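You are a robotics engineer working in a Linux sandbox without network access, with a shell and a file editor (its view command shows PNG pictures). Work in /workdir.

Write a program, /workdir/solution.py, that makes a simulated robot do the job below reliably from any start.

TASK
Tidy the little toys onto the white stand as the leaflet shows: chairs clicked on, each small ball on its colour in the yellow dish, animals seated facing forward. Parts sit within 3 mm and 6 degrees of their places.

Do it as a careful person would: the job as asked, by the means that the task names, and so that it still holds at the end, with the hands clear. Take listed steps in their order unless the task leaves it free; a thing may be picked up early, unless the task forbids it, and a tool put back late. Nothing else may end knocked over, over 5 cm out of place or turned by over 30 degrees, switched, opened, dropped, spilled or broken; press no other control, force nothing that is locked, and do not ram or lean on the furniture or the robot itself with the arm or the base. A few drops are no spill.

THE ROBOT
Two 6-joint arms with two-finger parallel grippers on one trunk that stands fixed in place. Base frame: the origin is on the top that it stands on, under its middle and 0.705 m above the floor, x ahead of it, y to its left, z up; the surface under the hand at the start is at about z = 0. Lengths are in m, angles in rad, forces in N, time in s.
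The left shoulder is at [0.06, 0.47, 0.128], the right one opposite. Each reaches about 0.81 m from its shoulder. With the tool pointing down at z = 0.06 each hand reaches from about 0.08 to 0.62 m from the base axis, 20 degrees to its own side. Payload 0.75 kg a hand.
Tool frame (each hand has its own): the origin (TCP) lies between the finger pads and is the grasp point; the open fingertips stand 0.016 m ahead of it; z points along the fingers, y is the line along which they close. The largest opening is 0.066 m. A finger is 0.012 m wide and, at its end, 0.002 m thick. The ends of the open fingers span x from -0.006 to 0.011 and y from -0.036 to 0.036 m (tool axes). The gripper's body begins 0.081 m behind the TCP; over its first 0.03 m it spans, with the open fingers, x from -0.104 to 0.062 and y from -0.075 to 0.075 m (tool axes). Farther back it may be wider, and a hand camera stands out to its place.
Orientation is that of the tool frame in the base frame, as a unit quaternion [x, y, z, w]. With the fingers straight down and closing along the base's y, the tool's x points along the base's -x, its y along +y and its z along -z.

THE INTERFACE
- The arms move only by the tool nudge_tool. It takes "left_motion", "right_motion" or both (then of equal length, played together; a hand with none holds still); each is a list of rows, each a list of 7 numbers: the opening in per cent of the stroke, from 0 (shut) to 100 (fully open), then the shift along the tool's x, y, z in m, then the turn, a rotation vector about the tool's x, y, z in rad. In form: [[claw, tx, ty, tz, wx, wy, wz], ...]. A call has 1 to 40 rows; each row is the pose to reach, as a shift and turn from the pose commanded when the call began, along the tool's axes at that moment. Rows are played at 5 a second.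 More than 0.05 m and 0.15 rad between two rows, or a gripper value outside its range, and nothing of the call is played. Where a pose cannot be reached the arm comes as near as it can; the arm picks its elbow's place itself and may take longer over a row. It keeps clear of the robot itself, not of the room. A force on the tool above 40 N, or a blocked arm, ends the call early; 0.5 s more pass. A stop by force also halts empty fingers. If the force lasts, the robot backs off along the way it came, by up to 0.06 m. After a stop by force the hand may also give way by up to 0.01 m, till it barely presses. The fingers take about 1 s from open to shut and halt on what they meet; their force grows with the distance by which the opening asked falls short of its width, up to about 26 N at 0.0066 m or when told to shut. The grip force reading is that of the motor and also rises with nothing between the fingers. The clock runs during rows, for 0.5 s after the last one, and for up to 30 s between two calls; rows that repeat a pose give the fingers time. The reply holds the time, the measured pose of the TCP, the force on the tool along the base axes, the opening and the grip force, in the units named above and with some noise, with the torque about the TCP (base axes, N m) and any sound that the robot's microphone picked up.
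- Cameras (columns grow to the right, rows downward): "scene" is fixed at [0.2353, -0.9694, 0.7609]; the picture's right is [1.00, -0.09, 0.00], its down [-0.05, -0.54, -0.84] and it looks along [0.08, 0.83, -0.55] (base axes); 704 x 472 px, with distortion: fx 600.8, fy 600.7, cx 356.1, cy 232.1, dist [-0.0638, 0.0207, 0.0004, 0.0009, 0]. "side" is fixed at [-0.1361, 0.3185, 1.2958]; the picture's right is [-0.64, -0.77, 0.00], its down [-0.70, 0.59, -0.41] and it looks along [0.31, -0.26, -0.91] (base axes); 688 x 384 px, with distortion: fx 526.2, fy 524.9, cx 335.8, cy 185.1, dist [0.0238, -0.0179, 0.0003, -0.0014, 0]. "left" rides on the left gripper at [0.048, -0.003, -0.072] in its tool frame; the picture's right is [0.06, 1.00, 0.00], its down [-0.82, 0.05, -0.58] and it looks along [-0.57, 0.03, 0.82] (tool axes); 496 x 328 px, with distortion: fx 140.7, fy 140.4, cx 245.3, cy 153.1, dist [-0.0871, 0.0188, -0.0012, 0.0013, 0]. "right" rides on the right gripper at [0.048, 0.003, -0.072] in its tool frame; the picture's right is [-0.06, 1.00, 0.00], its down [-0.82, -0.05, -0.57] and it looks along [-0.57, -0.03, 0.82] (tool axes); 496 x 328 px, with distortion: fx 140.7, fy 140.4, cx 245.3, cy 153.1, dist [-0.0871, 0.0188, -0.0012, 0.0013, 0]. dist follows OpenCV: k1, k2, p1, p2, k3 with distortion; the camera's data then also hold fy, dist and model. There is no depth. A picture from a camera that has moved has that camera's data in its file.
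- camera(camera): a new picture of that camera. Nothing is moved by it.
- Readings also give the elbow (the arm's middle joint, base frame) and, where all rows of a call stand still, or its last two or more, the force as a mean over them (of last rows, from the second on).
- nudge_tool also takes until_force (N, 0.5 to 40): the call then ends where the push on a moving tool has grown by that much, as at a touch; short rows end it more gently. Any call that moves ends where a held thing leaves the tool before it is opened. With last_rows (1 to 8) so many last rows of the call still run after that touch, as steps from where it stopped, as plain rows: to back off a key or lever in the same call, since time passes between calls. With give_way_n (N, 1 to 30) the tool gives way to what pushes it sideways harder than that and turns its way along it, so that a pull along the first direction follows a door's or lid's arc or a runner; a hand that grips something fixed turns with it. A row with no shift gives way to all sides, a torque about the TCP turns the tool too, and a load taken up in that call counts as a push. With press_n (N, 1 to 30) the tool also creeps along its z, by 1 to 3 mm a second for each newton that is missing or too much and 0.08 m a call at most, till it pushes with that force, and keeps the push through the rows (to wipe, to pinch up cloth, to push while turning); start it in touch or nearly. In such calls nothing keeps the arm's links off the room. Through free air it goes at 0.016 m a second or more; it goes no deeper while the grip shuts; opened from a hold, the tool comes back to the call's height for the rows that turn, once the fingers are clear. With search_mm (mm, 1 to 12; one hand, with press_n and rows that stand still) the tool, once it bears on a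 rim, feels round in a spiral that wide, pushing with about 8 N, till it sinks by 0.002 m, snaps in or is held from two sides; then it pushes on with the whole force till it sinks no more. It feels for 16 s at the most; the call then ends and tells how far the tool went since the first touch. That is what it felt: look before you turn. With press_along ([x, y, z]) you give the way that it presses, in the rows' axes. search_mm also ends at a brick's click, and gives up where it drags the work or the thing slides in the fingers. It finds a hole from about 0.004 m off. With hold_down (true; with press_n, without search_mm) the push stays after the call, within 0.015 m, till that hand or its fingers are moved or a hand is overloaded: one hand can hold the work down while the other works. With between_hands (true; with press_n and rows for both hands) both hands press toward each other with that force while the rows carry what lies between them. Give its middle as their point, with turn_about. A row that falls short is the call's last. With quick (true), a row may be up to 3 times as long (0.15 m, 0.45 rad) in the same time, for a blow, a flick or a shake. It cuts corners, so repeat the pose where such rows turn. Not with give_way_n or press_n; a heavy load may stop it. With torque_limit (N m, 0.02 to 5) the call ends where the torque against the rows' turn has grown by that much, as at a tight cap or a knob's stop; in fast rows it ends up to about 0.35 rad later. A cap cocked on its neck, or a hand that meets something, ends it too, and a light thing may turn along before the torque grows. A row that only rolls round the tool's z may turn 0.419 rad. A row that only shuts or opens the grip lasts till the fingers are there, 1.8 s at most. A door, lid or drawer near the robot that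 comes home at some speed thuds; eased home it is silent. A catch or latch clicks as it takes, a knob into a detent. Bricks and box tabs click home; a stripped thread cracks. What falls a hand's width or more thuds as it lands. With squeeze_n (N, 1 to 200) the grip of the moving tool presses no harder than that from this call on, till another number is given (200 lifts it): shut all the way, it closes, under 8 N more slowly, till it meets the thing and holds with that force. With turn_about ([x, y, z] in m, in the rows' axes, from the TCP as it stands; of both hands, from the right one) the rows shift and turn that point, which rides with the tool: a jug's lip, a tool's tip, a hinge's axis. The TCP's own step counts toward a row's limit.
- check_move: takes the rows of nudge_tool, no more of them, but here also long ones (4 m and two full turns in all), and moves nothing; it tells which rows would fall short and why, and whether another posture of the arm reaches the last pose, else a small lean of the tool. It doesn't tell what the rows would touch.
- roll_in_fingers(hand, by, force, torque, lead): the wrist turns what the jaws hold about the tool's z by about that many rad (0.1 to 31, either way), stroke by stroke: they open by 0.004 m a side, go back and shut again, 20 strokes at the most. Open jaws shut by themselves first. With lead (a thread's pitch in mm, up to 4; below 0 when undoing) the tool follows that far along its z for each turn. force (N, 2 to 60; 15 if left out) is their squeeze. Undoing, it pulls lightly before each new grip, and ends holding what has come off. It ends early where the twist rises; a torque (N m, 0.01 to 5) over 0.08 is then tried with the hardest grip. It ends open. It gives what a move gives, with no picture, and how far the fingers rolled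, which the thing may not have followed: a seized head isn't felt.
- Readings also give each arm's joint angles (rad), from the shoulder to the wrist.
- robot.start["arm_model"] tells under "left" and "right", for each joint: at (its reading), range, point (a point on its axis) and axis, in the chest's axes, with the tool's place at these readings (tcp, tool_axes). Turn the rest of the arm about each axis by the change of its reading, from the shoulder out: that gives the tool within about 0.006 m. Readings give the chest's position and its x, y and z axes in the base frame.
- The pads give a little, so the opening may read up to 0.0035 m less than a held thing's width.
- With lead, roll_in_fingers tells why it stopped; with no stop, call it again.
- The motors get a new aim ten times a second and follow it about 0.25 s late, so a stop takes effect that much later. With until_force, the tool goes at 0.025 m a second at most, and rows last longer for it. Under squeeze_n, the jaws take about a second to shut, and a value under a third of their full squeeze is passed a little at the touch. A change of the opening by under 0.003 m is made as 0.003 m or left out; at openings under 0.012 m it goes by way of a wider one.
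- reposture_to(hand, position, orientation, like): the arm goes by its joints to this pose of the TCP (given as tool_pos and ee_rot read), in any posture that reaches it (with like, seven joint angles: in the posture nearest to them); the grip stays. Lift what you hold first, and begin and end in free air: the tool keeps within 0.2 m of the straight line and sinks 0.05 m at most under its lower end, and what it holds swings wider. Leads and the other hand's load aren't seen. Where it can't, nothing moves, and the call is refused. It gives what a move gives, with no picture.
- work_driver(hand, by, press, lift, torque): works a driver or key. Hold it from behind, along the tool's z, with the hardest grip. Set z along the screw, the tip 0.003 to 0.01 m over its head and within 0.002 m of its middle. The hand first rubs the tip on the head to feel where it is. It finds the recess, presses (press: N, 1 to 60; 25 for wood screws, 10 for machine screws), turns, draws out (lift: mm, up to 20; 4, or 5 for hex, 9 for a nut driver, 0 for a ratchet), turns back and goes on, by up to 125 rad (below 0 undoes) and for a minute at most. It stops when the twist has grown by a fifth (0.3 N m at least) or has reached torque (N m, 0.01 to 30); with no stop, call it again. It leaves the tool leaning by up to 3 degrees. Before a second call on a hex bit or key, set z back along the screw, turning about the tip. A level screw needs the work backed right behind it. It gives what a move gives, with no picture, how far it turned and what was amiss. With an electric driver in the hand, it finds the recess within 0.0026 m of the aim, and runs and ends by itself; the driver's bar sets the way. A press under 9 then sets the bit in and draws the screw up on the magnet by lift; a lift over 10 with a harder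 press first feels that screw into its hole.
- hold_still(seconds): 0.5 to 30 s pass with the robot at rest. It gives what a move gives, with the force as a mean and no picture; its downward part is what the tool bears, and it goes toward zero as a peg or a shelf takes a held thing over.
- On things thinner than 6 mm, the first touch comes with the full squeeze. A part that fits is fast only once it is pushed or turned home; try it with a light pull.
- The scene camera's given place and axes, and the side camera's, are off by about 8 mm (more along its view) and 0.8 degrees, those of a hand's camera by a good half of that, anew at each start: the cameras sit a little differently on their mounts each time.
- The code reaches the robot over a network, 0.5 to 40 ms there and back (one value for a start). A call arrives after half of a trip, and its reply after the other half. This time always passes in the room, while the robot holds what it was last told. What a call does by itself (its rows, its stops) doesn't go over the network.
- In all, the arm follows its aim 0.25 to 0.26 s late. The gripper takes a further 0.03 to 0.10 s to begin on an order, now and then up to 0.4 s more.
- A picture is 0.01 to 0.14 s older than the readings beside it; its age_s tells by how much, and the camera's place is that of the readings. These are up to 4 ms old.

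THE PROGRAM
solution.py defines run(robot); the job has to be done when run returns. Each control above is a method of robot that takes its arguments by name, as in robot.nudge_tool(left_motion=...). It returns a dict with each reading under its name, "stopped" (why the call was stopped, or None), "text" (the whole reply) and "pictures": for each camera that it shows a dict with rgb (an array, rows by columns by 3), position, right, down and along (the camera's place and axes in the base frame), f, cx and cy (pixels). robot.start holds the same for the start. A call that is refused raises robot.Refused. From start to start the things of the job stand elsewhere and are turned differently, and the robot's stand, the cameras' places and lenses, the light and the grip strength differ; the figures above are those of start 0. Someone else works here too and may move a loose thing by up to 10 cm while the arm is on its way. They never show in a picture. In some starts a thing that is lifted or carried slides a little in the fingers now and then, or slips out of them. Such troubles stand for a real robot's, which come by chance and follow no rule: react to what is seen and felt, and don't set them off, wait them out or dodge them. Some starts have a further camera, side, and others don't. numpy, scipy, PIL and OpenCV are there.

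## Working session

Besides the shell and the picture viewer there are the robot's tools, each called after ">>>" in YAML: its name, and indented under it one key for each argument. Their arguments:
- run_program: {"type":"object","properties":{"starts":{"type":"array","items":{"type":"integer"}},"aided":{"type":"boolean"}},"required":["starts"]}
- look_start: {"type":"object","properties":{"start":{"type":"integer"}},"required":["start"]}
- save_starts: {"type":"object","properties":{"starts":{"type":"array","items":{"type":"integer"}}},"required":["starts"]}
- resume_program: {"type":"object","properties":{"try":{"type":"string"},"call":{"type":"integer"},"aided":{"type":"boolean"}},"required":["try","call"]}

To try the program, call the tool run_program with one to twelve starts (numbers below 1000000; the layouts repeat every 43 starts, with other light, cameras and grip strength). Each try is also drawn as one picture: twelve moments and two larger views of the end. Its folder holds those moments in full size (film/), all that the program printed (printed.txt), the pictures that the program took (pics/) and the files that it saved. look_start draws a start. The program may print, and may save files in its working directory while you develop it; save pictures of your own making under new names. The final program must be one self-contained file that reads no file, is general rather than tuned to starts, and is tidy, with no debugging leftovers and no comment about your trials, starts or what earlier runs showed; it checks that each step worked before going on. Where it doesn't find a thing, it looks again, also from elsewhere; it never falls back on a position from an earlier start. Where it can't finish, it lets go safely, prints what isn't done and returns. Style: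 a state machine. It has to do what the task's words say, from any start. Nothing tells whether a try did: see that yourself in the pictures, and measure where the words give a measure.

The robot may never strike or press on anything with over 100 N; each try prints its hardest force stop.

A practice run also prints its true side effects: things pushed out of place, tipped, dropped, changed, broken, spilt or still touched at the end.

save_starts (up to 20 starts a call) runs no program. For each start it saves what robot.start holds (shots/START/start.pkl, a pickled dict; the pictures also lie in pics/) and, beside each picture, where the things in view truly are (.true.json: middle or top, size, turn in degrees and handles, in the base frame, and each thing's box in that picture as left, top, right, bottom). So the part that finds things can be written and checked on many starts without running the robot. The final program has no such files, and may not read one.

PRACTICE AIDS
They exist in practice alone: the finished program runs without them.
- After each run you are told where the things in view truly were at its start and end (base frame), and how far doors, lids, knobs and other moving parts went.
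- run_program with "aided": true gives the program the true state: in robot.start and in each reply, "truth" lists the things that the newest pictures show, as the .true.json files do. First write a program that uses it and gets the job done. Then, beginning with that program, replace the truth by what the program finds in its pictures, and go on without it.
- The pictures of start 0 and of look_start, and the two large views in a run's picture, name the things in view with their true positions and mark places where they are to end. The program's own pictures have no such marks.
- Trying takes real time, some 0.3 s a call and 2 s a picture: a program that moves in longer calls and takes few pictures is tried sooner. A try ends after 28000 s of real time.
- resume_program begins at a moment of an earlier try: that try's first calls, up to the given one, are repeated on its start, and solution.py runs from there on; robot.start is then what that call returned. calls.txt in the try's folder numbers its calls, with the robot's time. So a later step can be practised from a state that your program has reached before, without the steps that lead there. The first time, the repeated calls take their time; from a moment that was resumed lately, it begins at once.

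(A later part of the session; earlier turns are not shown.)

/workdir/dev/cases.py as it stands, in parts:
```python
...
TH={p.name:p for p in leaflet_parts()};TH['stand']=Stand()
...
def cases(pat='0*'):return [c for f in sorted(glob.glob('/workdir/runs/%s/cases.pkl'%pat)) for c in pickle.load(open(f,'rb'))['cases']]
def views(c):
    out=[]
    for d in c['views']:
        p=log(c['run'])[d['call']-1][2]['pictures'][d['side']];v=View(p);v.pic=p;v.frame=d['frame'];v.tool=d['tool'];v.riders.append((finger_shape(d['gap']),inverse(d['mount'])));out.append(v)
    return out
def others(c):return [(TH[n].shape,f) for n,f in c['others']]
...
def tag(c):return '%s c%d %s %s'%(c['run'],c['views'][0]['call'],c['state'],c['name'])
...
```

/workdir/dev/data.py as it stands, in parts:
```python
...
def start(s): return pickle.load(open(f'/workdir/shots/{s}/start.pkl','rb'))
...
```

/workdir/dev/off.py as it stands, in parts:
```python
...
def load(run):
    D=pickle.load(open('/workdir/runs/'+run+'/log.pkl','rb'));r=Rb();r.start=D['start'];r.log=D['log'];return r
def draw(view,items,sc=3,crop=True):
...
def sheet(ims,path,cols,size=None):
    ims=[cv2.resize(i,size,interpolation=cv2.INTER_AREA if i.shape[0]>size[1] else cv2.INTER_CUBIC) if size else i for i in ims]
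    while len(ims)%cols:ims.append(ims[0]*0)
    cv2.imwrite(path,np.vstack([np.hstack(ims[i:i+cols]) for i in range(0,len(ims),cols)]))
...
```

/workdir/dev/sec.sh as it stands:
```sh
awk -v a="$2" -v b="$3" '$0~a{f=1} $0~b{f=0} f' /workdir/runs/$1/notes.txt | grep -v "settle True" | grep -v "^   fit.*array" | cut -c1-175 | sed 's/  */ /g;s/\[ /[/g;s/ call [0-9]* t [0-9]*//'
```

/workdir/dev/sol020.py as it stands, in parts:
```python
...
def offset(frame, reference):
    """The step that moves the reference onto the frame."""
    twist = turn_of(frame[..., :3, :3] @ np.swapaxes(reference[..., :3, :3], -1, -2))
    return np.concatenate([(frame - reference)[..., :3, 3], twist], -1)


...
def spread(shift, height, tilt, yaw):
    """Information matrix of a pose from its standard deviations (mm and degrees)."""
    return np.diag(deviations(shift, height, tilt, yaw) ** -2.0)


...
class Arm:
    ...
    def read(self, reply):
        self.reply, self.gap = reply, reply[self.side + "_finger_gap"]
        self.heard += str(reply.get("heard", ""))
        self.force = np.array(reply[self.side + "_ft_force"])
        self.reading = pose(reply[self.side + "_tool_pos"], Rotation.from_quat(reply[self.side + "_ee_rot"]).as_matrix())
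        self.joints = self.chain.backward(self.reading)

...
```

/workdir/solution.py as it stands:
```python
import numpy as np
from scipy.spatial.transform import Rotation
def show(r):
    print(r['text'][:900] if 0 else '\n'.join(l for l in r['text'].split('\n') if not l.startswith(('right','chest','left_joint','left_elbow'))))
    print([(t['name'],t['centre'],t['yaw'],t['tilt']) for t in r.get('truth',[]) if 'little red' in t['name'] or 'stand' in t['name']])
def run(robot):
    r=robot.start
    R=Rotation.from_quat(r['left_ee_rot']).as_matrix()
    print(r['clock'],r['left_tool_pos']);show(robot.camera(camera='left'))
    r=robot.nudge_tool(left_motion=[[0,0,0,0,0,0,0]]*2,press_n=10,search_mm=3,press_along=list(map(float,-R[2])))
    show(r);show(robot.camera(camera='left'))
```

View /workdir/v/p.png

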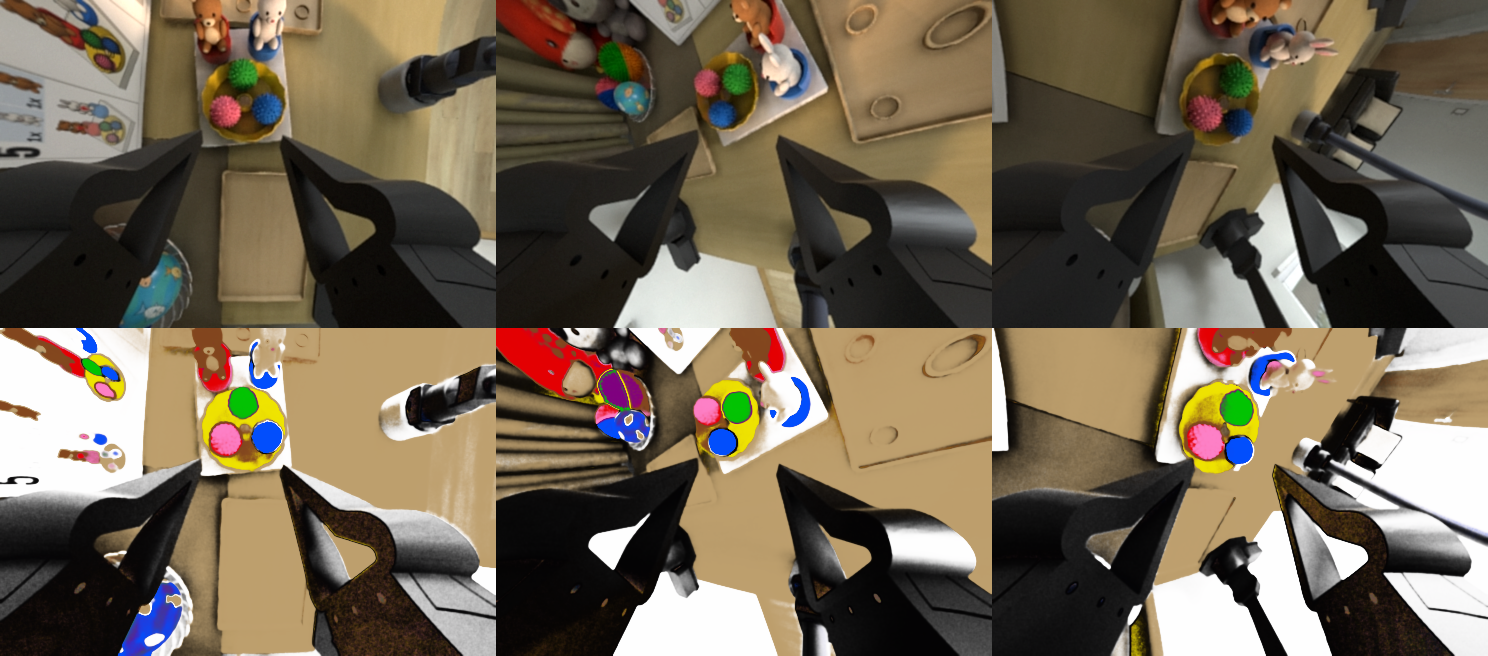

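```bash
cd /workdir && cat > dev/e12.py <<'E'
import re,glob,sys,pickle,numpy as np
np.set_printoptions(precision=1,suppress=True,linewidth=200)
V=lambda s:np.array(s.split(),float)
rows=[]
for d in sorted(sum([glob.glob('/workdir/runs/%s_*'%a) for a in sys.argv[1:]],[])):
    t=open(d+'/notes.txt').read()
    yaw=None
    for f in glob.glob(d+'/log.pkl'):
        D=pickle.load(open(f,'rb'));yaw=[x['yaw'] for x in D['start']['truth'] if 'stand' in x['name']][0]*np.pi/180
    R=np.array([[np.cos(yaw),np.sin(yaw)],[-np.sin(yaw),np.cos(yaw)]])
    for m in re.finditer(r'EST \[([^\]]*)\] TRUE \[([^\]]*)\].*\n   settle (\w+) (\d+) \[([^\]]*)\]\nPRESS (rabbit|bear) (\w+).*\n   push from \[([^\]]*)\] to \[([^\]]*)\].*\nRELEASE.*\n(?:.*\n){0,2}?.*EST \[([^\]]*)\] TRUE \[([^\]]*)\].*\n(?!   fit)',t):
        e0,t0,a,b,e,tr=[V(m[i]) for i in(1,2,8,9,10,11)]
        lean=re.findall(r'grip lean (\d+) head (\S+)',t[:m.start()])[-1]
        print(d[-11:],m[6][:4],m[7][0],lean,'bias',e0[:3]-t0,'pre',R@a[:2],round(a[2]-1.5,1),'post',R@b[:2],round(b[2]-1.5,1),'est',e[:2],'true',tr[:2])
        rows.append([*(R@a[:2]),*(R@b[:2]),*e[:2],*tr[:2],*(e0[:2]-t0[:2])])
r=np.array(rows);rms=lambda x:np.sqrt((x**2).sum(1).mean()).round(2)
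print(len(r),'pre',rms(r[:,:2]),'post',rms(r[:,2:4]),'est',rms(r[:,4:6]),'true',rms(r[:,6:8]),'est-post',rms(r[:,4:6]-r[:,2:4]),'true-est',rms(r[:,6:8]-r[:,4:6]),'true-post',rms(r[:,6:8]-r[:,2:4]),'true-post+bias',rms(r[:,6:8]-r[:,2:4]+r[:,8:]),'mean',r.mean(0))
E
python dev/e12.py 019 020 | grep -v "020_start6 "
```

```text
/019_start1 rabb r ('36', '140') bias [-1.2  0.7  1.2] pre [ 0.3 -0.4] 0.7 post [-0.1  0.1] 0.7 est [-0.2 -0.3] true [ 0.8 -0.1]
/019_start1 bear r ('18', '120') bias [-0.6  0.5  1.2] pre [ 0.4 -0.1] 1.0 post [ 0.5 -0.3] 0.6 est [ 0.7 -0.4] true [ 0.6 -1. ]
019_start11 rabb l ('18', '-110') bias [ 0.1 -0.2  1.6] pre [-0.4  0.3] 1.9 post [-1.   0.1] 0.7 est [-1.6 -0.4] true [-2.2 -0.5]
019_start11 bear r ('42', '140') bias [-0.2  0.2  1.6] pre [ 0.2 -0.1] 0.8 post [ 0.4 -0.2] 0.6 est [-0.1  0.2] true [0.4 0.4]
019_start11 rabb l ('18', '-110') bias [0.3 0.9 1.6] pre [-0.1  0.1] 0.6 post [0.  0.8] 0.6 est [-0.6  1.5] true [-0.4  1.6]
019_start15 rabb l ('0', '100') bias [-1.1  2.2 -0.3] pre [-0.4 -0.4] 2.1 post [-0.4  0.2] -0.6 est [-0.2 -0.1] true [ 0.1 -1.3]
019_start15 bear l ('42', '160') bias [0.  0.9 0.1] pre [-0.1  0.4] 0.8 post [ 0.1 -0.8] 0.1 est [-0.4 -0.4] true [ 0.6 -0.9]
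/019_start2 rabb r ('18', '-60') bias [-0.5 -0.2  0.3] pre [-0.5  0. ] 2.0 post [-0.8 -0. ] 0.2 est [-0.6 -0.4] true [-1.2 -0.8]
/019_start2 rabb l ('0', '-100') bias [-1.3  0.6  0.6] pre [0.3 0. ] 1.2 post [0.9 0.3] -0.1 est [1.  0.4] true [ 1.8 -0.5]
/019_start2 bear r ('36', '140') bias [-0.2 -0.9  1.6] pre [0.1 0.3] 0.8 post [ 0.4 -0. ] 0.4 est [0.2 0.1] true [1.1 0.2]
019_start23 rabb r ('24', '-50') bias [-0.1 -0.   0.8] pre [-0.  -0.7] 1.3 post [-0.1  0.7] 0.3 est [-0.1  1.4] true [0.1 1. ]
019_start23 bear l ('0', '-80') bias [ 0.1 -0.5  1.1] pre [-0.2  0.2] 1.4 post [0.6 0.8] 0.3 est [0.6 0.3] true [0.1 0.5]
019_start27 rabb l ('24', '-80') bias [ 5.  -4.4 -4.2] pre [ 0.3 -0.2] 1.7 post [-1.4 -1.6] -2.5 est [-4.  -2.6] true [-4.8 -2.1]
019_start27 rabb l ('12', '70') bias [0.3 0.2 1. ] pre [-3.  1.] 0.4 post [-1.9  0.5] 0.2 est [-2.3  0.2] true [-2.7 -0.2]
019_start27 rabb l ('12', '-110') bias [ 0.  -0.1  0.8] pre [-0.4 -0.3] 2.0 post [0.4 0.8] 0.7 est [-0.6  1.2] true [-0.7  0.7]
019_start27 bear r ('36', '-10') bias [0.9 1.  1.1] pre [ 0.6 -0.4] 0.5 post [ 1.  -1.4] 1.0 est [ 1.9 -1.7] true [ 1.1 -2. ]
019_start27 bear l ('0', '100') bias [0.1 0.7 1. ] pre [-0.1 -0.1] 1.8 post [-0.3 -0.5] 0.4 est [-0.4 -0.4] true [-0.8 -0.9]
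/019_start3 rabb l ('24', '-110') bias [0.3 1.  1. ] pre [-0.2  0.3] 2.3 post [-0.9 -1.1] 0.6 est [-1.9 -1.1] true [-1.  -2.5]
/019_start3 rabb l ('0', '90') bias [-0.5  1.4  0. ] pre [ 0.3 -0.3] 1.1 post [-1.4 -1.1] 0.6 est [-1.6 -1.2] true [-1.  -2.5]
/019_start3 rabb l ('0', '100') bias [-2.1  1.   0.7] pre [0.5 0.1] 1.4 post [-0.1  0.3] -0.1 est [-0.4  0.7] true [ 0.9 -0.5]
/019_start3 bear l ('0', '90') bias [-0.7  0.9 -0.2] pre [0.8 0.1] 0.8 post [-0.8 -1. ] -0.1 est [-1.3 -1.3] true [-0. -3.]
/019_start3 bear l ('0', '100') bias [-1.6  0.7 -0.3] pre [0.3 0.2] 1.3 post [0.5 0.5] -0.1 est [0.9 0.9] true [1.9 0.1]
019_start30 rabb l ('12', '60') bias [0.8 0.4 1. ] pre [0.2 0.1] 0.5 post [-1.4 -1.1] 0.5 est [-1.  -1.7] true [-1.1 -2.5]
019_start30 bear r ('30', '140') bias [ 0.2 -0.4  1.1] pre [0.1 0.1] 0.7 post [ 0.6 -0.2] 0.3 est [0.1 0.1] true [ 0.5 -0.6]
019_start30 rabb l ('12', '-100') bias [-0.1  0.5  1.5] pre [-0.5  0.6] 0.7 post [0.6 0.1] 0.5 est [-0.1  0.3] true [-0.2 -0.4]
019_start39 rabb l ('12', '60') bias [0.  0.2 0.8] pre [0.  0.3] 1.3 post [1.4 0.3] 0.6 est [1.7 1. ] true [1.  0.8]
019_start39 bear r ('36', '160') bias [ 2.3 -0.4  1.8] pre [-0.1  0.1] 1.3 post [-0.3  0.6] 1.1 est [-1.3  0.5] true [-2.   0.8]
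019_start39 bear l ('0', '80') bias [0.5 0.6 1.1] pre [-0.2  0. ] 1.2 post [0.1 1. ] 1.2 est [0.7 0.9] true [0.  0.8]
/019_start4 rabb l ('12', '-90') bias [0.5 0.7 0.9] pre [ 0.4 -0.1] 0.6 post [ 0.3 -0.6] 0.3 est [-0.5 -1.2] true [-0.6 -2.3]
/019_start4 bear r ('30', '140') bias [0.2 0.  1.8] pre [ 0.4 -0.1] 1.4 post [-0.1 -0.3] 1.0 est [-0.2  0.3] true [ 0.3 -0.6]
/019_start7 rabb l ('18', '-110') bias [ 1.1 -0.2  1.1] pre [ 0.5 -0.3] 1.6 post [1.1 0.2] 1.2 est [1.9 1. ] true [0.9 0.5]
/019_start7 rabb l ('18', '-110') bias [ 0.9 -0.1  0.7] pre [0.  0.1] 1.8 post [0.6 0.5] 0.7 est [-0.3  0.7] true [-0.1  0.5]
/019_start7 rabb l ('18', '-110') bias [0.8 0.8 0.9] pre [-0.1  0.1] 0.5 post [0.2 0.3] 0.6 est [-0.5  0.4] true [-1.1  0.5]
/019_start7 bear r ('30', '140') bias [1.2 0.3 1.4] pre [-0.1  0.6] 1.1 post [-0.4 -0.7] 0.5 est [-0.1 -0.2] true [-0.1 -1. ]
020_start10 rabb l ('24', '-120') bias [-0.3  1.3  1. ] pre [ 0.2 -0.1] 0.5 post [1.2 0.7] 0.6 est [1.1 0.6] true [ 2.  -0.2]
020_start10 bear l ('30', '-80') bias [-1.   0.6  0.4] pre [ 0.5 -0.2] 0.8 post [0.9 0.5] -0.5 est [1.8 0.7] true [3.  0.8]
020_start12 rabb r ('24', '-60') bias [0.2 0.3 0.5] pre [ 0.4 -0.1] 1.2 post [-1.2 -0. ] -0.2 est [-1.8  0.5] true [-1.2 -0.8]
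020_start12 bear r ('42', '150') bias [-0.1 -0.4  0.6] pre [0.4 0.1] 2.4 post [ 0.  -0.1] 1.3 est [ 1.1 -0.5] true [ 1.2 -0.8]
020_start13 rabb l ('0', '-100') bias [ 0.3 -0.8  0.5] pre [-0.3  0.2] 0.8 post [0.  0.4] 0.4 est [0.5 0.4] true [0.2 1.1]
020_start13 bear r ('30', '-60') bias [0.7 0.  0.8] pre [0.2 0.5] 1.7 post [-1.2  0.8] 0.1 est [-1.   0.3] true [-2.2  0.6]
020_start14 rabb l ('30', '-80') bias [-0.4  0.4  0.5] pre [0.1 0.2] 2.3 post [ 1.1 -0.5] 0.2 est [ 1.5 -0.7] true [ 0.8 -1.3]
020_start14 bear r ('30', '-60') bias [1.9 0.5 0.9] pre [-0.4  0.2] 2.2 post [-0.8  0.4] 0.2 est [-1.6  1.6] true [-1.8  1.2]
020_start14 bear l ('0', '80') bias [0.7 0.5 0.9] pre [-0.3 -0.4] 1.1 post [ 0.1 -0. ] 0.9 est [0.7 0.6] true [-1.1  0. ]
020_start16 rabb l ('30', '-130') bias [ 1.5 -0.9  0.9] pre [0.3 0.4] 1.0 post [-0.5 -0.3] 0.9 est [-1.4 -0.1] true [-1.2 -0.5]
020_start16 bear r ('12', '110') bias [ 0.8 -0.9  1.6] pre [-0.   0.1] 1.8 post [0.5 0.4] 0.9 est [0.1 0.3] true [-0.6  0.3]
020_start17 rabb l ('18', '-80') bias [ 0.7 -0.6  1.3] pre [0.4 0.2] 2.0 post [ 0.2 -0.6] 0.9 est [ 0.7 -0.6] true [ 0.5 -0.7]
020_start25 rabb l ('0', '-90') bias [-0.5 -0.6  1.1] pre [ 0.5 -0.2] 2.2 post [0.1 0.1] 0.3 est [0.4 0.3] true [-0.5 -0.6]
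020_start25 bear r ('24', '-100') bias [-0.6  0.9  0.5] pre [ 0.2 -0. ] 2.4 post [-0.1  0.1] 0.1 est [1.3 0.3] true [ 0.2 -0.4]
020_start37 rabb r ('24', '120') bias [1.2 0.1 0.1] pre [-0.2 -0.4] 1.3 post [-1.1  0.1] 0.1 est [-1.2 -0.3] true [-2.2 -0.9]
/020_start5 rabb r ('30', '130') bias [-0.7  1.   1.2] pre [-0.   0.3] 0.9 post [-0.2  0.7] 0.6 est [0.3 0.5] true [0.8 0.1]
/020_start5 bear r ('12', '-120') bias [-0.4  1.2  0.2] pre [ 0.  -0.1] 1.7 post [ 0.1 -0.4] 0.3 est [ 1.3 -0.5] true [ 0.8 -1.3]
/020_start8 rabb l ('0', '80') bias [0.6 0.3 1.2] pre [ 0.4 -0.3] 2.2 post [-0.2  0.5] 0.8 est [-0.2  0.4] true [-0.3  0.8]
/020_start8 bear r ('12', '110') bias [-0.4  0.3 -0.4] pre [-0.2 -0.4] 1.5 post [ 0.7 -0.3] 0.3 est [1.1 0.6] true [0.6 0. ]
/020_start9 rabb l ('12', '-90') bias [0.7 0.3 1.4] pre [-0.3  0.1] 0.7 post [-0.5 -0. ] 0.6 est [-0.3 -0. ] true [-1.  -0.4]
/020_start9 bear r ('24', '140') bias [1.3 0.5 1.6] pre [ 0.1 -0.2] 2.2 post [-0.2  0.8] 0.4 est [-0.7  2. ] true [-1.6  1.4]
/020_start9 bear l ('0', '100') bias [ 0.5 -0.4  1.4] pre [-0.2 -0.1] 2.4 post [ 0.1 -0. ] 0.7 est [0.4 0.9] true [0.4 1.2]
71 pre 0.55 post 0.87 est 1.32 true 1.59 est-post 0.79 true-est 0.93 true-post 1.1 true-post+bias 1.14 mean [-0.   0.  -0.   0.  -0.2  0.1 -0.1 -0.3  0.1  0.2]
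```

```bash
cd /workdir && ls runs | sed 's/_start.*//' | uniq -c | tail -12; grep -n "height" src_v14/j_job.py | head; for d in runs/016_* runs/017_* runs/018_*; do [ -f $d/notes.txt ] && grep -B2 -A2 "^RELEASE \(rabbit\|bear\)" $d/notes.txt | grep -v "^--" | sed 's/fit.*EST/EST/;s/  */ /g;s/ call.*//' | paste -sd' ' | sed 's/RELEASE/\n   -> /g' | cut -c1-250; done | head -70
```

```text
      1 011
      2 012
      1 013
      2 014
      1 015
      1 016
      1 017
      3 018
     12 019
     12 020
      1 021
      1 022
52:    def target(self, height=0.0):
53:        """The tool's pose that puts its load at the height over where it is to go."""
55:        return shifted(goal @ inverse(self.hand.held), UP * height)
62:    def lift(self, height):
64:        hand.go(hand.tool_at(hand.joints_for(shifted(hand.tool, UP * height), 0.3)), 0.012)
214:        room = cv2.distanceTransform((self.smooth & (terrain.heights < 6 * MM)).astype(np.uint8), cv2.DIST_L2, 5) * FINE.pitch
287:        for height in (part.engage + 4 * MM, part.engage + 2 * MM):
293:            hand.go(self.target(height), 0.008)
294:            hand.settle(self.target(height), 0.6 * MM)
 EST [ 2.2 -2.6 2.1 -0.3 -0.3 -0.6] TRUE [ 1.2 -2.4 1.6] yaw 0 tilt 0  settle True 5 [ 0.5 -0.2 0.6 -0.5 0.2 -0.3] 
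   ->  rabbit right  stand True [ 0.7 1.1 -1.4 0. -0. 0.1]  EST [ 2.3 -2.5 0.1 0.1 0.4 -0.8] TRUE [ 2.2 -2.6 -0.4] yaw 0 tilt 0  EST [-1.1 -3.6 3.1 -0.4 -0.1 -0.1] TRUE [-1.1 -4. -0.4] yaw 0 tilt 0  settle False 8 [ 0.1 -1. 3. 1.1 1. 0.1] 
   ->  rabbit left  stand True [ 0.3 0. 1.2 0. 0. -0.1]  EST [-1.3 -4.4 0.1 0.1 -0.1 -0.9] TRUE [-1.3 -5. -0.4] yaw 0 tilt 0  EST [-2. -3.8 2.1 -0.5 0.3 -0. ] TRUE [-2.1 -3.8 0.6] yaw 0 tilt 1  settle False 8 [-0. -0.2 1.2 0.5 0.5 -0. ] 
   ->  rabbit left  EST [-1.9 -3.2 0.1 -0. -0.3 0.1] TRUE [-2.1 -3.8 -0.4] yaw 0 tilt 0 PLAN rabbit left  EST [-0.5 -2.3 1.5 0.3 -0.2 -0. ] TRUE [-0.9 -3. -0.4] yaw 0 tilt 0  settle False 8 [ 0.4 -0.5 0.7 0.1 -0.1 0.2] 
   ->  rabbit left  EST [-1.2 -3.4 0.1 0.1 -0.1 0.4] TRUE [-1.1 -4. -0.4] yaw 0 tilt 0 PLAN rabbit left  EST [-0.9 -4.8 1. -0.9 -0.1 0.2] TRUE [-1.1 -4. -0.4] yaw 0 tilt 1  settle True 4 [ 0.4 -0.3 0.7 -0.4 0.9 0.1] 
   ->  rabbit left  EST [-0.7 -4.3 0.1 0. -0.1 0.4] TRUE [-0.3 -5.2 -0.4] yaw 1 tilt 0 PLAN rabbit left  EST [-1.7 -3.4 1.4 0. -0. 0. ] TRUE [-1.3 -5. -0.4] yaw 0 tilt 0  settle False 8 [ 0.1 -0.1 0.9 -0.1 -0.7 -0.3] 
   ->  rabbit left  EST [-1.2 -3. 0.2 0.3 -0.3 -1. ] TRUE [-0.9 -3. -0.4] yaw 0 tilt 0 PLAN rabbit left  EST [-1.3 -3.6 2.6 -0.1 0.3 0.2] TRUE [-1.1 -4. 1.6] yaw 0 tilt 1  settle False 8 [ 0.5 -0.3 0.4 -0.1 -0.1 0.1] 
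   ->  rabbit left  EST [-1.2 -2.9 0.1 0.2 -0.1 -0.8] TRUE [-0.9 -3. -0.4] yaw 0 tilt 0 PLAN rabbit left  EST [-1.4 -3.6 1.6 -0.3 -0. -0.7] TRUE [-1.1 -4. 0.6] yaw 0 tilt 0  settle True 2 [ 0.2 0.1 0.6 -0.1 0.5 -0.1] 
   ->  rabbit left  EST [-1.1 -3.5 0.2 0.1 -0.3 0.2] TRUE [-1.1 -4. -0.4] yaw 0 tilt 0 PLAN rabbit left  EST [-1.3 -3.3 3.2 0.2 -0.1 0.3] TRUE [-1.1 -4. 2.6] yaw 1 tilt 0  settle True 3 [-0. -0.4 0.6 0.1 0.2 0.4] 
   ->  rabbit left  EST [-0.7 -3.5 0.1 0.1 -0.2 0.9] TRUE [-0.1 -4.2 -0.4] yaw 1 tilt 0 PLAN rabbit left  EST [-1. -4.1 1.5 -0. -0.1 0. ] TRUE [-1.3 -5. 0.6] yaw 0 tilt 0  settle True 1 [-0. 0.2 0.7 0.4 0. 0.1] 
   ->  rabbit left  EST [-2.1 -3.7 0.1 0.2 -0.2 0.6] TRUE [-2.1 -3.8 -0.4] yaw 1 tilt 0 PLAN rabbit left  EST [-1.9 -3.5 1.4 0. 0.1 -0. ] TRUE [-2.1 -3.8 -0.4] yaw 0 tilt 0  settle True 2 [ 0.1 0.3 0.8 0. 0.1 -0.3] 
   ->  rabbit left  EST [-0.8 -3. 0.1 0.1 -0. -0.7] TRUE [-0.9 -3. -0.4] yaw 0 tilt 0 PLAN rabbit left  EST [-1.1 -3.6 1.7 -0.1 -0.1 0.1] TRUE [-1.1 -4. 0.6] yaw 0 tilt 0  settle False 8 [-0.6 -0.5 1. 0.8 0.4 -0.1] 
   ->  rabbit left  EST [-0.9 -3.8 0.1 0.1 -0.2 0.4] TRUE [-0.1 -4.2 -0.4] yaw 0 tilt 0 PLAN rabbit left  EST [-1.7 -3.1 1.7 0.2 0. -0.1] TRUE [-1.1 -4. 0.6] yaw 0 tilt 0  settle False 8 [ 0.3 -0.3 0.7 0.1 0.2 -0.2] 
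   ->  rabbit left  EST [-1.3 -3.4 0.1 0.1 -0.1 -0.1] TRUE [-1.1 -4. -0.4] yaw 0 tilt 0 PLAN rabbit left  EST [-1.5 -3.6 2.4 -0.3 -0. 0.2] TRUE [-1.1 -4. 0.6] yaw 0 tilt 0  settle False 8 [ 0.2 0.1 1.1 0.4 0.8 -0.1] 
   ->  rabbit left  EST [-1.7 -3.6 0.1 0.3 -0.3 -0.4] TRUE [-1.1 -4. -0.4] yaw 0 tilt 0 PLAN bear left  EST [-0.9 0.3 5. -1.1 -1. 0.2] TRUE [-1.7 1.3 2.6] yaw 1 tilt 2  settle True 2 [-0.3 0.2 0.2 -0.2 0.3 -0. ] 
   ->  bear right  EST [-1.5 -0.5 0.1 0.1 -0.3 0. ] TRUE [-1.1 -0.9 -0.4] yaw 1 tilt 0 REVIEW bear right
 EST [-155.7 209. 10.5 -0.5 0.7 94.7] TRUE [-156.4 211.4 7.6] yaw 95 tilt 1  push from [ 1.1 0.7 12.2 -0.1 -0.2 0. ] to [-0.1 1.5 5.6 0.5 0.4 -0.2] f [1.5 2.6 2.7] 
   ->  rabbit right PLAN rabbit right  grip lean 12 head -140 stopover None  EST [ 0.2 1.4 2.8 0.5 -0.7 0.4] TRUE [-0.3 0.8 2.6] yaw -1 tilt 1  settle False 8 [ 0.4 -0.4 -0.1 0.1 -0.4 -0.1] 
   ->  rabbit left  EST [-0.3 1.1 0. 0.1 -0.1 -0.8] TRUE [-0.3 0.8 -0.4] yaw -1 tilt 0 FIND bear left
 EST [-2.4 -2.3 2.1 -0.1 0.2 0.1] TRUE [-1.8 -3.1 1.6] yaw 0 tilt 0  settle True 2 [-0.4 -0.3 0.1 0.1 0.2 -0. ] 
   ->  rabbit right  EST [-1.8 -2.4 0.1 0. 0.1 0.4] TRUE [-1.8 -3.1 -0.4] yaw 0 tilt 0 PLAN rabbit right  EST [-3.5 -0.9 2.3 0. 0.4 -0.2] TRUE [-3.3 -0.3 1.6] yaw 1 tilt 0  settle True 1 [ 0.3 -0.3 -0.3 0.4 -0.2 -0.2] 
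   ->  rabbit left  EST [-2.9 0.6 0.1 0.6 0.1 -1.7] TRUE [-2.4 0.9 -0.4] yaw 1 tilt 0 PLAN rabbit left  EST [-2.7 -1.4 1.9 -0.2 -0.1 4.8] TRUE [-2.1 -1.1 0.6] yaw 5 tilt 0  settle True 3 [ 0.2 -0.6 0.7 0.2 0.4 -0.2] 
   ->  rabbit left  EST [-2.6 -0.6 0.3 0.6 0.2 -1.9] TRUE [-2.1 -1.1 -0.4] yaw 0 tilt 0 PLAN rabbit left  EST [-2.2 -1.5 2.3 -0.1 -0.2 1.8] TRUE [-2.1 -1.1 1.6] yaw 1 tilt 1  settle True 3 [-0.2 0.3 0.5 0.2 0.2 -0.3] 
   ->  rabbit left  EST [-2.3 -0.2 0.1 0.3 0. -0.9] TRUE [-2.3 -0.1 -0.4] yaw -1 tilt 0 PLAN rabbit left  EST [-2.7 -0.4 2.4 0.2 -0.1 -0.7] TRUE [-2.3 -0.1 2.6] yaw 0 tilt 0  settle True 1 [-0.2 -0.3 0.4 0.2 -0.2 0.1] 
   ->  rabbit left  EST [-2.9 -0.2 0.1 0.4 0.1 0.5] TRUE [-2.3 -0.1 -0.4] yaw 1 tilt 0 PLAN rabbit left  EST [-2.5 -1.4 1.8 -0.4 -0.1 0.4] TRUE [-2. -2.1 0.6] yaw 2 tilt 0  settle True 2 [-0. 0.2 0.8 0.2 -0.1 0.3] 
   ->  rabbit left  EST [-3.5 -0.5 0.2 0.8 0.3 -0.1] TRUE [-3.3 -0.3 -0.4] yaw 2 tilt 0 PLAN rabbit left  EST [-3.1 -0.8 2.8 0.1 0.4 -0.5] TRUE [-2.3 -0.1 1.6] yaw -1 tilt 0  settle True 1 [-0.2 -0.1 0.4 0.7 0.1 -0.3] 
   ->  rabbit left  EST [-3.4 -1.5 0.1 0.4 -0.1 0.3] TRUE [-3.1 -1.2 -0.4] yaw -1 tilt 0 PLAN rabbit left  EST [-3.2 0.1 2.6 0.3 0.4 0.4] TRUE [-2.4 0.9 1.6] yaw 1 tilt 0  settle True 2 [ 0.1 0.3 0.4 0.4 -0.1 -0. ] 
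   ->  rabbit left  EST [-3.5 -0.7 0.1 0.4 0. -0.2] TRUE [-3.3 -0.3 -0.4] yaw 1 tilt 0 PLAN rabbit left  EST [-2.1 -0.7 2.2 -0.1 0.1 3.4] TRUE [-2.1 -1.1 1.6] yaw 3 tilt 0  settle True 3 [-0. 0.1 0.7 0.7 0.7 0. ] 
   ->  rabbit left  EST [-2.7 -1.6 0.2 0.6 -0.1 0.4] TRUE [-2. -2.1 -0.4] yaw 0 tilt 0 PLAN rabbit left  EST [-2.5 -0.9 2.9 0.1 0.1 0.1] TRUE [-2.3 -0.1 2.6] yaw 1 tilt 0  settle True 2 [-0.4 -0. -0.2 0.4 -0.1 0.1] 
   ->  rabbit left  EST [-2.7 -0.7 0.1 0.4 -0.1 0.3] TRUE [-2.3 -0.1 -0.4] yaw 0 tilt 0 PLAN rabbit left  EST [-3.2 -1. 3.3 -0.1 0.1 0.5] TRUE [-2.3 -0.1 2.6] yaw 1 tilt 0  settle True 2 [-0.1 -0. 0.7 0.4 0.5 -0.2] 
   ->  rabbit left  EST [-2.9 -1.3 0.2 0.5 -0.1 -0.5] TRUE [-2.1 -1.1 -0.4] yaw 0 tilt 0 PLAN rabbit left  EST [-3.7 -1.2 2.7 -0.6 0.5 0. ] TRUE [-2.3 -0.1 0.6] yaw 0 tilt 1  settle True 3 [ 0.2 -0.2 0.5 0.9 0.6 -0. ] 
   ->  rabbit left  EST [-3.1 1. 0.1 0.5 0. -2.1] TRUE [-2.4 0.9 -0.4] yaw 0 tilt 0 PLAN rabbit left  EST [-2.7 -1.4 2.2 -0.1 0.2 1.2] TRUE [-2. -2.1 1.6] yaw 1 tilt 1  settle True 1 [ 0.3 -0. 0.7 0.7 0.1 -0.1] 
   ->  rabbit left  EST [-3.5 -0.8 0.1 0.3 -0.2 0.2] TRUE [-3.1 -1.2 -0.4] yaw -1 tilt 0 FIND bear left
```

```bash
cd /workdir && grep -n "^LOWER dish\|^FIND_STAND" runs/020_start14/notes.txt; cat dev/replay.py dev/cases.py dev/e9.py; grep -c "stand False" runs/019_*/notes.txt runs/020_*/notes.txt | grep -v ":0"
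```

```text
98:LOWER dish left call 140 t 324
101:FIND_STAND dish left call 141 t 324
105:LOWER dish left call 158 t 402
"""Replays a try's log through its own program; saves the cases of all fits, and the settle traces."""
import sys,os,pickle,tempfile,numpy as np
run=sys.argv[1];d='/workdir/runs/'+run;D=pickle.load(open(d+'/log.pkl','rb'))
src=open(d+'/solution.py').read().replace("pickle.dump(dict(log=robot.log,start=robot.start),open('log.pkl','wb'))","pass").replace("x['yaw'],x['tilt'])","x.get('yaw'))")
os.chdir(tempfile.mkdtemp());G={'__name__':'x'};exec(compile(src,'s','exec'),G)
class End(BaseException):pass
class Mock:
    class Refused(Exception):pass
    start=D['start'];i=0
    def __getattr__(s,n):
        def f(**k):
            if s.i>=len(D['log']):raise End
            if D['log'][s.i][0]!=n:
                if n=='reposture_to':raise s.Refused('x')
                print('diverged at',s.i);raise End
            s.i+=1;return D['log'][s.i-1][2]
        return f
M=Mock();C=[];S=[];J=G['_J']
vo=G['Hand'].view_of
def view_of(s,r):
    v=vo(s,r);v.call=M.i;v.gap=s.gap;v.truth=dict(J['job'].robot.truth);return v
G['Hand'].view_of=view_of
def names(j,others):return [([t.name for t in(j.stand,*j.parts) if t.shape is sh][0],fr) for sh,fr in others]
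def vs(views):return [dict(call=v.call,side=v.hand.side,frame=v.frame,gap=v.gap,mount=v.hand.mount,tool=v.tool) for v in views]
bf=G['best_fit']
def best_fit(thing,views,others,start,prior,*a,**k):
    f=bf(thing,views,others,start,prior,*a,**k);j=J['job']
    if J['state'] not in('survey','find','find_stand') and thing.name!='stand':
        C.append(dict(run=run,state=J['state'],name=thing.name,views=vs(views),others=names(j,others),start=start,prior=[n for n in('RESTING','IN_HAND','SEATED') if G[n] is prior][0],frame=f.frame,score=f.score,support=f.support,stand=j.stand.frame,truth=views[-1].truth))
    return f
G['best_fit']=best_fit
ss=G['Job'].sees_stand
def sees(j,views):
    o=j.stand.frame;oth=names(j,j.things(j.stand));r=ss(j,views)
    C.append(dict(run=run,state=J['state'],name='stand',views=vs(views),others=oth,start=o,frame=j.stand.frame,ok=r,truth=views[-1].truth));return r
G['Job'].sees_stand=sees
se=G['Arm'].settle;fo=G['Arm'].follow;cur=[]
def settle(s,t,*a):
    cur.append(dict(run=run,state=J['state'],name=J['job'].part.name,side=s.side,target=t,steps=[],call=M.i));r=se(s,t,*a);c=cur.pop();c['ok']=r;c['end']=G['offset'](t,s.tool);S.append(c);return r
def follow(s,path,*a):
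    e=dict(joints=s.joints,goal=path[-1],bias=s.bias,n=len(path),miss=G['offset'](cur[-1]['target'],s.tool)) if cur else None
    r=fo(s,path,*a)
    if cur:cur[-1]['steps'].append(dict(e,got=s.joints,force=s.force))
    return r
G['Arm'].settle=settle;G['Arm'].follow=follow
try:G['run'](M)
except End:pass
pickle.dump(dict(cases=C,settles=S),open(d+'/cases.pkl','wb'));print(run,len(C),len(S),M.i,len(D['log']))
import sys;sys.path.insert(0,'/workdir/dev')
from off import *
import glob,functools
TH={p.name:p for p in leaflet_parts()};TH['stand']=Stand()
@functools.lru_cache(2)
def log(run):return load(run).log
def cases(pat='0*'):return [c for f in sorted(glob.glob('/workdir/runs/%s/cases.pkl'%pat)) for c in pickle.load(open(f,'rb'))['cases']]
def views(c):
    out=[]
    for d in c['views']:
        p=log(c['run'])[d['call']-1][2]['pictures'][d['side']];v=View(p);v.pic=p;v.frame=d['frame'];v.tool=d['tool'];v.riders.append((finger_shape(d['gap']),inverse(d['mount'])));out.append(v)
    return out
def others(c):return [(TH[n].shape,f) for n,f in c['others']]
def err(c,F):
    """position (mm, stand axes), yaw and tilt errors against the truth"""
    T=c['truth'];t=T.get(data.NAMES[c['name']])
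    if t is None:return np.full(5,np.nan)
    tp=c['stand']@inverse(data.tpose(T['white toy stand']))@data.tpose(t)
    mid=TH[c['name']].shape.points;mid=(mid.min(0)+mid.max(0))/2*[0,0,1]
    if 'ball' in c['name']:return np.r_[(F-tp)[:3,3]/MM,0,0]
    return np.r_[(apply(F,mid)-apply(tp,mid))/MM,wrap(yaw_of(F)-yaw_of(tp))/DEG,tilt_of(F)/DEG-t['tilt']]
def tag(c):return '%s c%d %s %s'%(c['run'],c['views'][0]['call'],c['state'],c['name'])
def picture(c,F,size=260):
    v=views(c)[0];sh=TH[c['name']].shape;a=draw(v,[(sh,F)]+others(c),4)
    keep=v.pic;v.pic={'rgb':cls(v)[...,::-1]};b=draw(v,[(sh,F)]+others(c),4);v.pic=keep
    return [cv2.resize(x,(size,size),interpolation=cv2.INTER_AREA) for x in(a,b)]
import sys;sys.path.insert(0,'/workdir/dev')
from cases import *
from multiprocessing import Pool
RESTING,IN_HAND,SEATED=spread(10,3,.5,15),spread(4,4,5,8),spread(5,.4,.5,10)
FAITH={'RESTING':.15,'IN_HAND':.4,'SEATED':.3}
def one(c):
    f=best_fit(TH[c['name']],views(c),others(c),c['start'],globals()[c['prior']],(10,6,4,2.5,2) if c['prior']=='IN_HAND' else (6,4,2.5,2),FAITH[c['prior']])
    return f.frame,f.score,f.support
if __name__=='__main__':
    names=sys.argv[2].split(',')
    C=[c for c in cases(sys.argv[1]) if c['name'] in names];C=[c for c in C if (abs(err(c,c['start']))<[8,8,15,7,4]).all()]
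    R=Pool(2).map(one,C,8);bad=[]
    for n in names:
        for st in('RESTING','IN_HAND','SEATED'):
            K=[(c,r) for c,r in zip(C,R) if c['name']==n and c['prior']==st]
            E=np.array([err(c,r[0]) for c,r in K]);E0=np.array([err(c,c['frame']) for c,r in K]);sc=np.array([r[1] for c,r in K])
            print('%-10s %-8s n %3d score min %.2f p10 %.2f med %.2f'%(n,st,len(K),sc.min(),np.percentile(sc,10),np.median(sc)),'rms',np.sqrt(np.nanmean(E**2,0)),'was',np.sqrt(np.nanmean(E0**2,0)))
    for c,r in zip(C,R):
        e=err(c,r[0])
        if abs(e[3])>3 or abs(e[4])>2.5 or r[1]<.42:print(tag(c),'%.2f %.2f'%r[1:],e);bad.append((c,r))
    if bad:sheet([i for c,r in bad[:16] for i in picture(c,r[0],200)],'/workdir/v/p.png',8)
runs/020_start14/notes.txt:1
runs/020_start5/notes.txt:2
```

```bash
cd /workdir && export OMP_NUM_THREADS=1; ls -d runs/020_* | sed 's/runs.//' | grep -v "start6$" | xargs -P2 -n1 python dev/replay.py 2>&1 | tail -12; bash dev/sec.sh 020_start5 "^PLAN rabbit" "^PLAN bear" | cut -c1-120 | head -40
```

```text
All toys are in place.
020_start17 102 29 284 284
All toys are in place.
020_start25 116 34 291 291
All toys are in place.
020_start37 112 34 294 294
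All toys are in place.
020_start8 112 34 287 287
All toys are in place.
020_start5 112 32 325 325
All toys are in place.
020_start9 133 41 339 339
PLAN rabbit right
 grip lean 30 head 130 stopover None
APPROACH rabbit right
 fit rabbit sc 0.67 sup 0.85 n 82 [1.7 0. 0.4 0. -0.1 -0.1] 
 fit rabbit sc 0.69 sup 0.85 n 90 [-0.1 -0.1 -0.5 0.1 0.1 0.1] 
 fit rabbit sc 0.65 sup 0.79 n 108 [-0. 0.1 0.3 0.1 -0.3 0.2] 
GRASP rabbit right
 gap 31.8
CARRY rabbit right
 fit rabbit sc 0.54 sup 0.78 n 95 [-0.8 0.4 0.6 -0.1 0.4 0. ] 
LOWER rabbit right
 fit rabbit sc 0.53 sup 0.73 n 71 [-0.9 -0.2 -0.2 0.3 0.2 -2.8] EST [0.1 0.3 58.8 -0.2 0.3 -2.7] TRUE [0.8 -0.9 57.6] ya
 fit rabbit sc 0.55 sup 0.73 n 68 [-0. -0.3 0. -0.1 -0. 0. ] EST [-0.7 0. 8.7 -0.1 0.1 -0.2] TRUE [-0.2 0. 8.6] yaw 0 ti
 settle False 4 [-0.6 1. -0.4 0.4 0.2 0. ]
 fit rabbit sc 0.58 sup 0.75 n 72 [-0.2 -0.3 0.2 -0.1 0.1 -0.1] EST [1.1 1.1 3.8 0.4 -0.2 -0. ] TRUE [1.8 0.1 2.6] yaw 0
PRESS rabbit right
 push from [-0.3 -0. 2.4 -0.5 0.4 0. ] to [-0.7 -0.2 2.1 0.3 -0.2 0.2] f [0.9 8.7 1.7]
RELEASE rabbit right
 fit rabbit sc 0.73 sup 0.88 n 73 EST [0.7 -0.3 0.8 -0.2 -0.3 -0. ] TRUE [0.8 0.1 -0.4] yaw 0 tilt 0
 fit rabbit sc 0.71 sup 0.88 n 73 EST [0.3 0.5 0. -0. -0.1 0. ] TRUE [0.8 0.1 -0.4] yaw 0 tilt 0
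```

```bash
cd /workdir && export OMP_NUM_THREADS=1; grep -B6 -A22 "stand False" runs/020_start5/notes.txt | cut -c1-170 | sed 's/  */ /g' | head -70; cat > dev/e13.py <<'E'
import sys;sys.path.insert(0,'/workdir/dev')
from cases import *
from multiprocessing import Pool
FIXED=spread(1,1,.2,.6)
def one(c):
    f=Fit(views(c),TH['stand'].shape,c['start'],FIXED,others(c),(5,4,2.5,2));return f.frame,f.support,f.count
if __name__=='__main__':
    C=[c for c in cases(sys.argv[1]) if c['name']=='stand'];R=Pool(2).map(one,C,8)
    s=np.array([r[1] for r in R]);n=np.array([r[2] for r in R]);print(len(C),np.percentile(s,[0,1,3,10,50])*100,np.percentile(n,[0,1,3,10,50]))
    ims=[]
    for k in np.argsort(s)[:9]:
        c,r=C[k],R[k];print(tag(c),'%.2f %d'%r[1:],offset(r[0],c['start'])/U);ims.append(cv2.resize(draw(views(c)[0],[(TH['stand'].shape,r[0])]+others(c),2,False),(520,344),interpolation=cv2.INTER_AREA))
    sheet(ims,'/workdir/v/p.png',3)
E
python dev/e13.py '020*'
```

```text
 fit green ball sc 0.67 sup 0.78 n 17 [ 0.8 0.1 -0.2 0. -0. 0. ] EST [-0. -1. 2.3 0.5 0.5 -0.3] TRUE [0. 1. 3.2]
 settle True 2 [ 0.3 0.1 0.6 -0.4 0.8 -0.2]
RELEASE green ball right call 211 t 471
 fit green ball sc 0.80 sup 0.90 n 31 EST [-0.1 0.7 1.2 0.8 0.4 -0.2] TRUE [ 0.1 -1. 0.2]
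 fit green ball sc 0.77 sup 0.87 n 27 EST [ 0.3 -0.6 0. -0. -0. 0. ] TRUE [ 0.1 -1. 0.2]
FIND rabbit right call 215 t 476
 stand False [0. 0. 0. 0. 0. 0.]
 stand False [0. 0. 0. 0. 0. 0.]
 fit rabbit sc 0.52 sup 0.71 n 185 (array([ 450.2, -192.6, 4.2]), 0) 
 fit rabbit sc 0.51 sup 0.70 n 185 (array([ 450.2, -192.7, 4.2]), 0) 
 fit rabbit sc 0.51 sup 0.70 n 184 (array([ 450.1, -192.6, 4.2]), 0) 
 fit rabbit sc 0.52 sup 0.70 n 185 (array([ 450.2, -192.6, 4.2]), 0) 
 fit rabbit sc 0.51 sup 0.70 n 183 (array([ 450.1, -192.6, 4.2]), 0) 
 fit rabbit sc 0.51 sup 0.70 n 184 (array([ 450.1, -192.6, 4.2]), 0) 
 found at [ 450.2 -192.6 4.2] tilt 0 {'centre': [0.449, -0.187, 0.052], 'yaw': -168.0, 'tilt': 0}
PLAN rabbit right call 258 t 621
 grip lean 30 head 130 stopover None
APPROACH rabbit right call 258 t 621
 fit rabbit sc 0.67 sup 0.85 n 82 [ 1.7 0. 0.4 0. -0.1 -0.1] 
 fit rabbit sc 0.69 sup 0.85 n 90 [-0.1 -0.1 -0.5 0.1 0.1 0.1] 
 fit rabbit sc 0.65 sup 0.79 n 108 [-0. 0.1 0.3 0.1 -0.3 0.2] 
 settle True 0 [-0.8 -0.3 -0.3 -0. 0.4 -0.2]
GRASP rabbit right call 264 t 646
 gap 31.8
CARRY rabbit right call 266 t 653
 fit rabbit sc 0.54 sup 0.78 n 95 [-0.8 0.4 0.6 -0.1 0.4 0. ] 
LOWER rabbit right call 269 t 668
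 fit rabbit sc 0.53 sup 0.73 n 71 [-0.9 -0.2 -0.2 0.3 0.2 -2.8] EST [ 0.1 0.3 58.8 -0.2 0.3 -2.7] TRUE [ 0.8 -0.9 57.6] yaw -3 tilt 1
 settle True 1 [-0.2 -0.4 0.6 0. -0.1 -0.2]
 fit rabbit sc 0.55 sup 0.73 n 68 [-0. -0.3 0. -0.1 -0. 0. ] EST [-0.7 0. 8.7 -0.1 0.1 -0.2] TRUE [-0.2 0. 8.6] yaw 0 tilt 0
388 [ 0.  59.  81.  88.8 95.5] [  0.   12.2  16.3  34.3 115.2]
020_start14 c141 lower stand 0.00 0 [-0.1  0.3 -0.1  0.  -0.  -0.1]
020_start5 c238 find stand 0.45 16 [-0.4 -0.2 -0.1  0.  -0.  -0.1]
020_start5 c246 find stand 0.50 27 [-0.5  1.3  1.5 -0.1  0.  -0.2]
020_start14 c159 lower stand 0.57 3 [-0.   0.2 -0.1  0.  -0.  -0. ]
020_start5 c252 find stand 0.59 41 [-0.1  0.  -0.5  0.  -0.   0.2]
020_start5 c123 lower stand 0.66 13 [ 0.   0.1  0.  -0.  -0.   0.3]
020_start8 c106 lower stand 0.71 17 [-0.  -0.6 -0.2 -0.   0.  -0. ]
020_start14 c164 lower stand 0.78 11 [-0.5  0.1  0.   0.  -0.  -0.1]
020_start16 c157 lower stand 0.78 14 [ 0.   0.2  0.2  0.   0.  -0.1]
```

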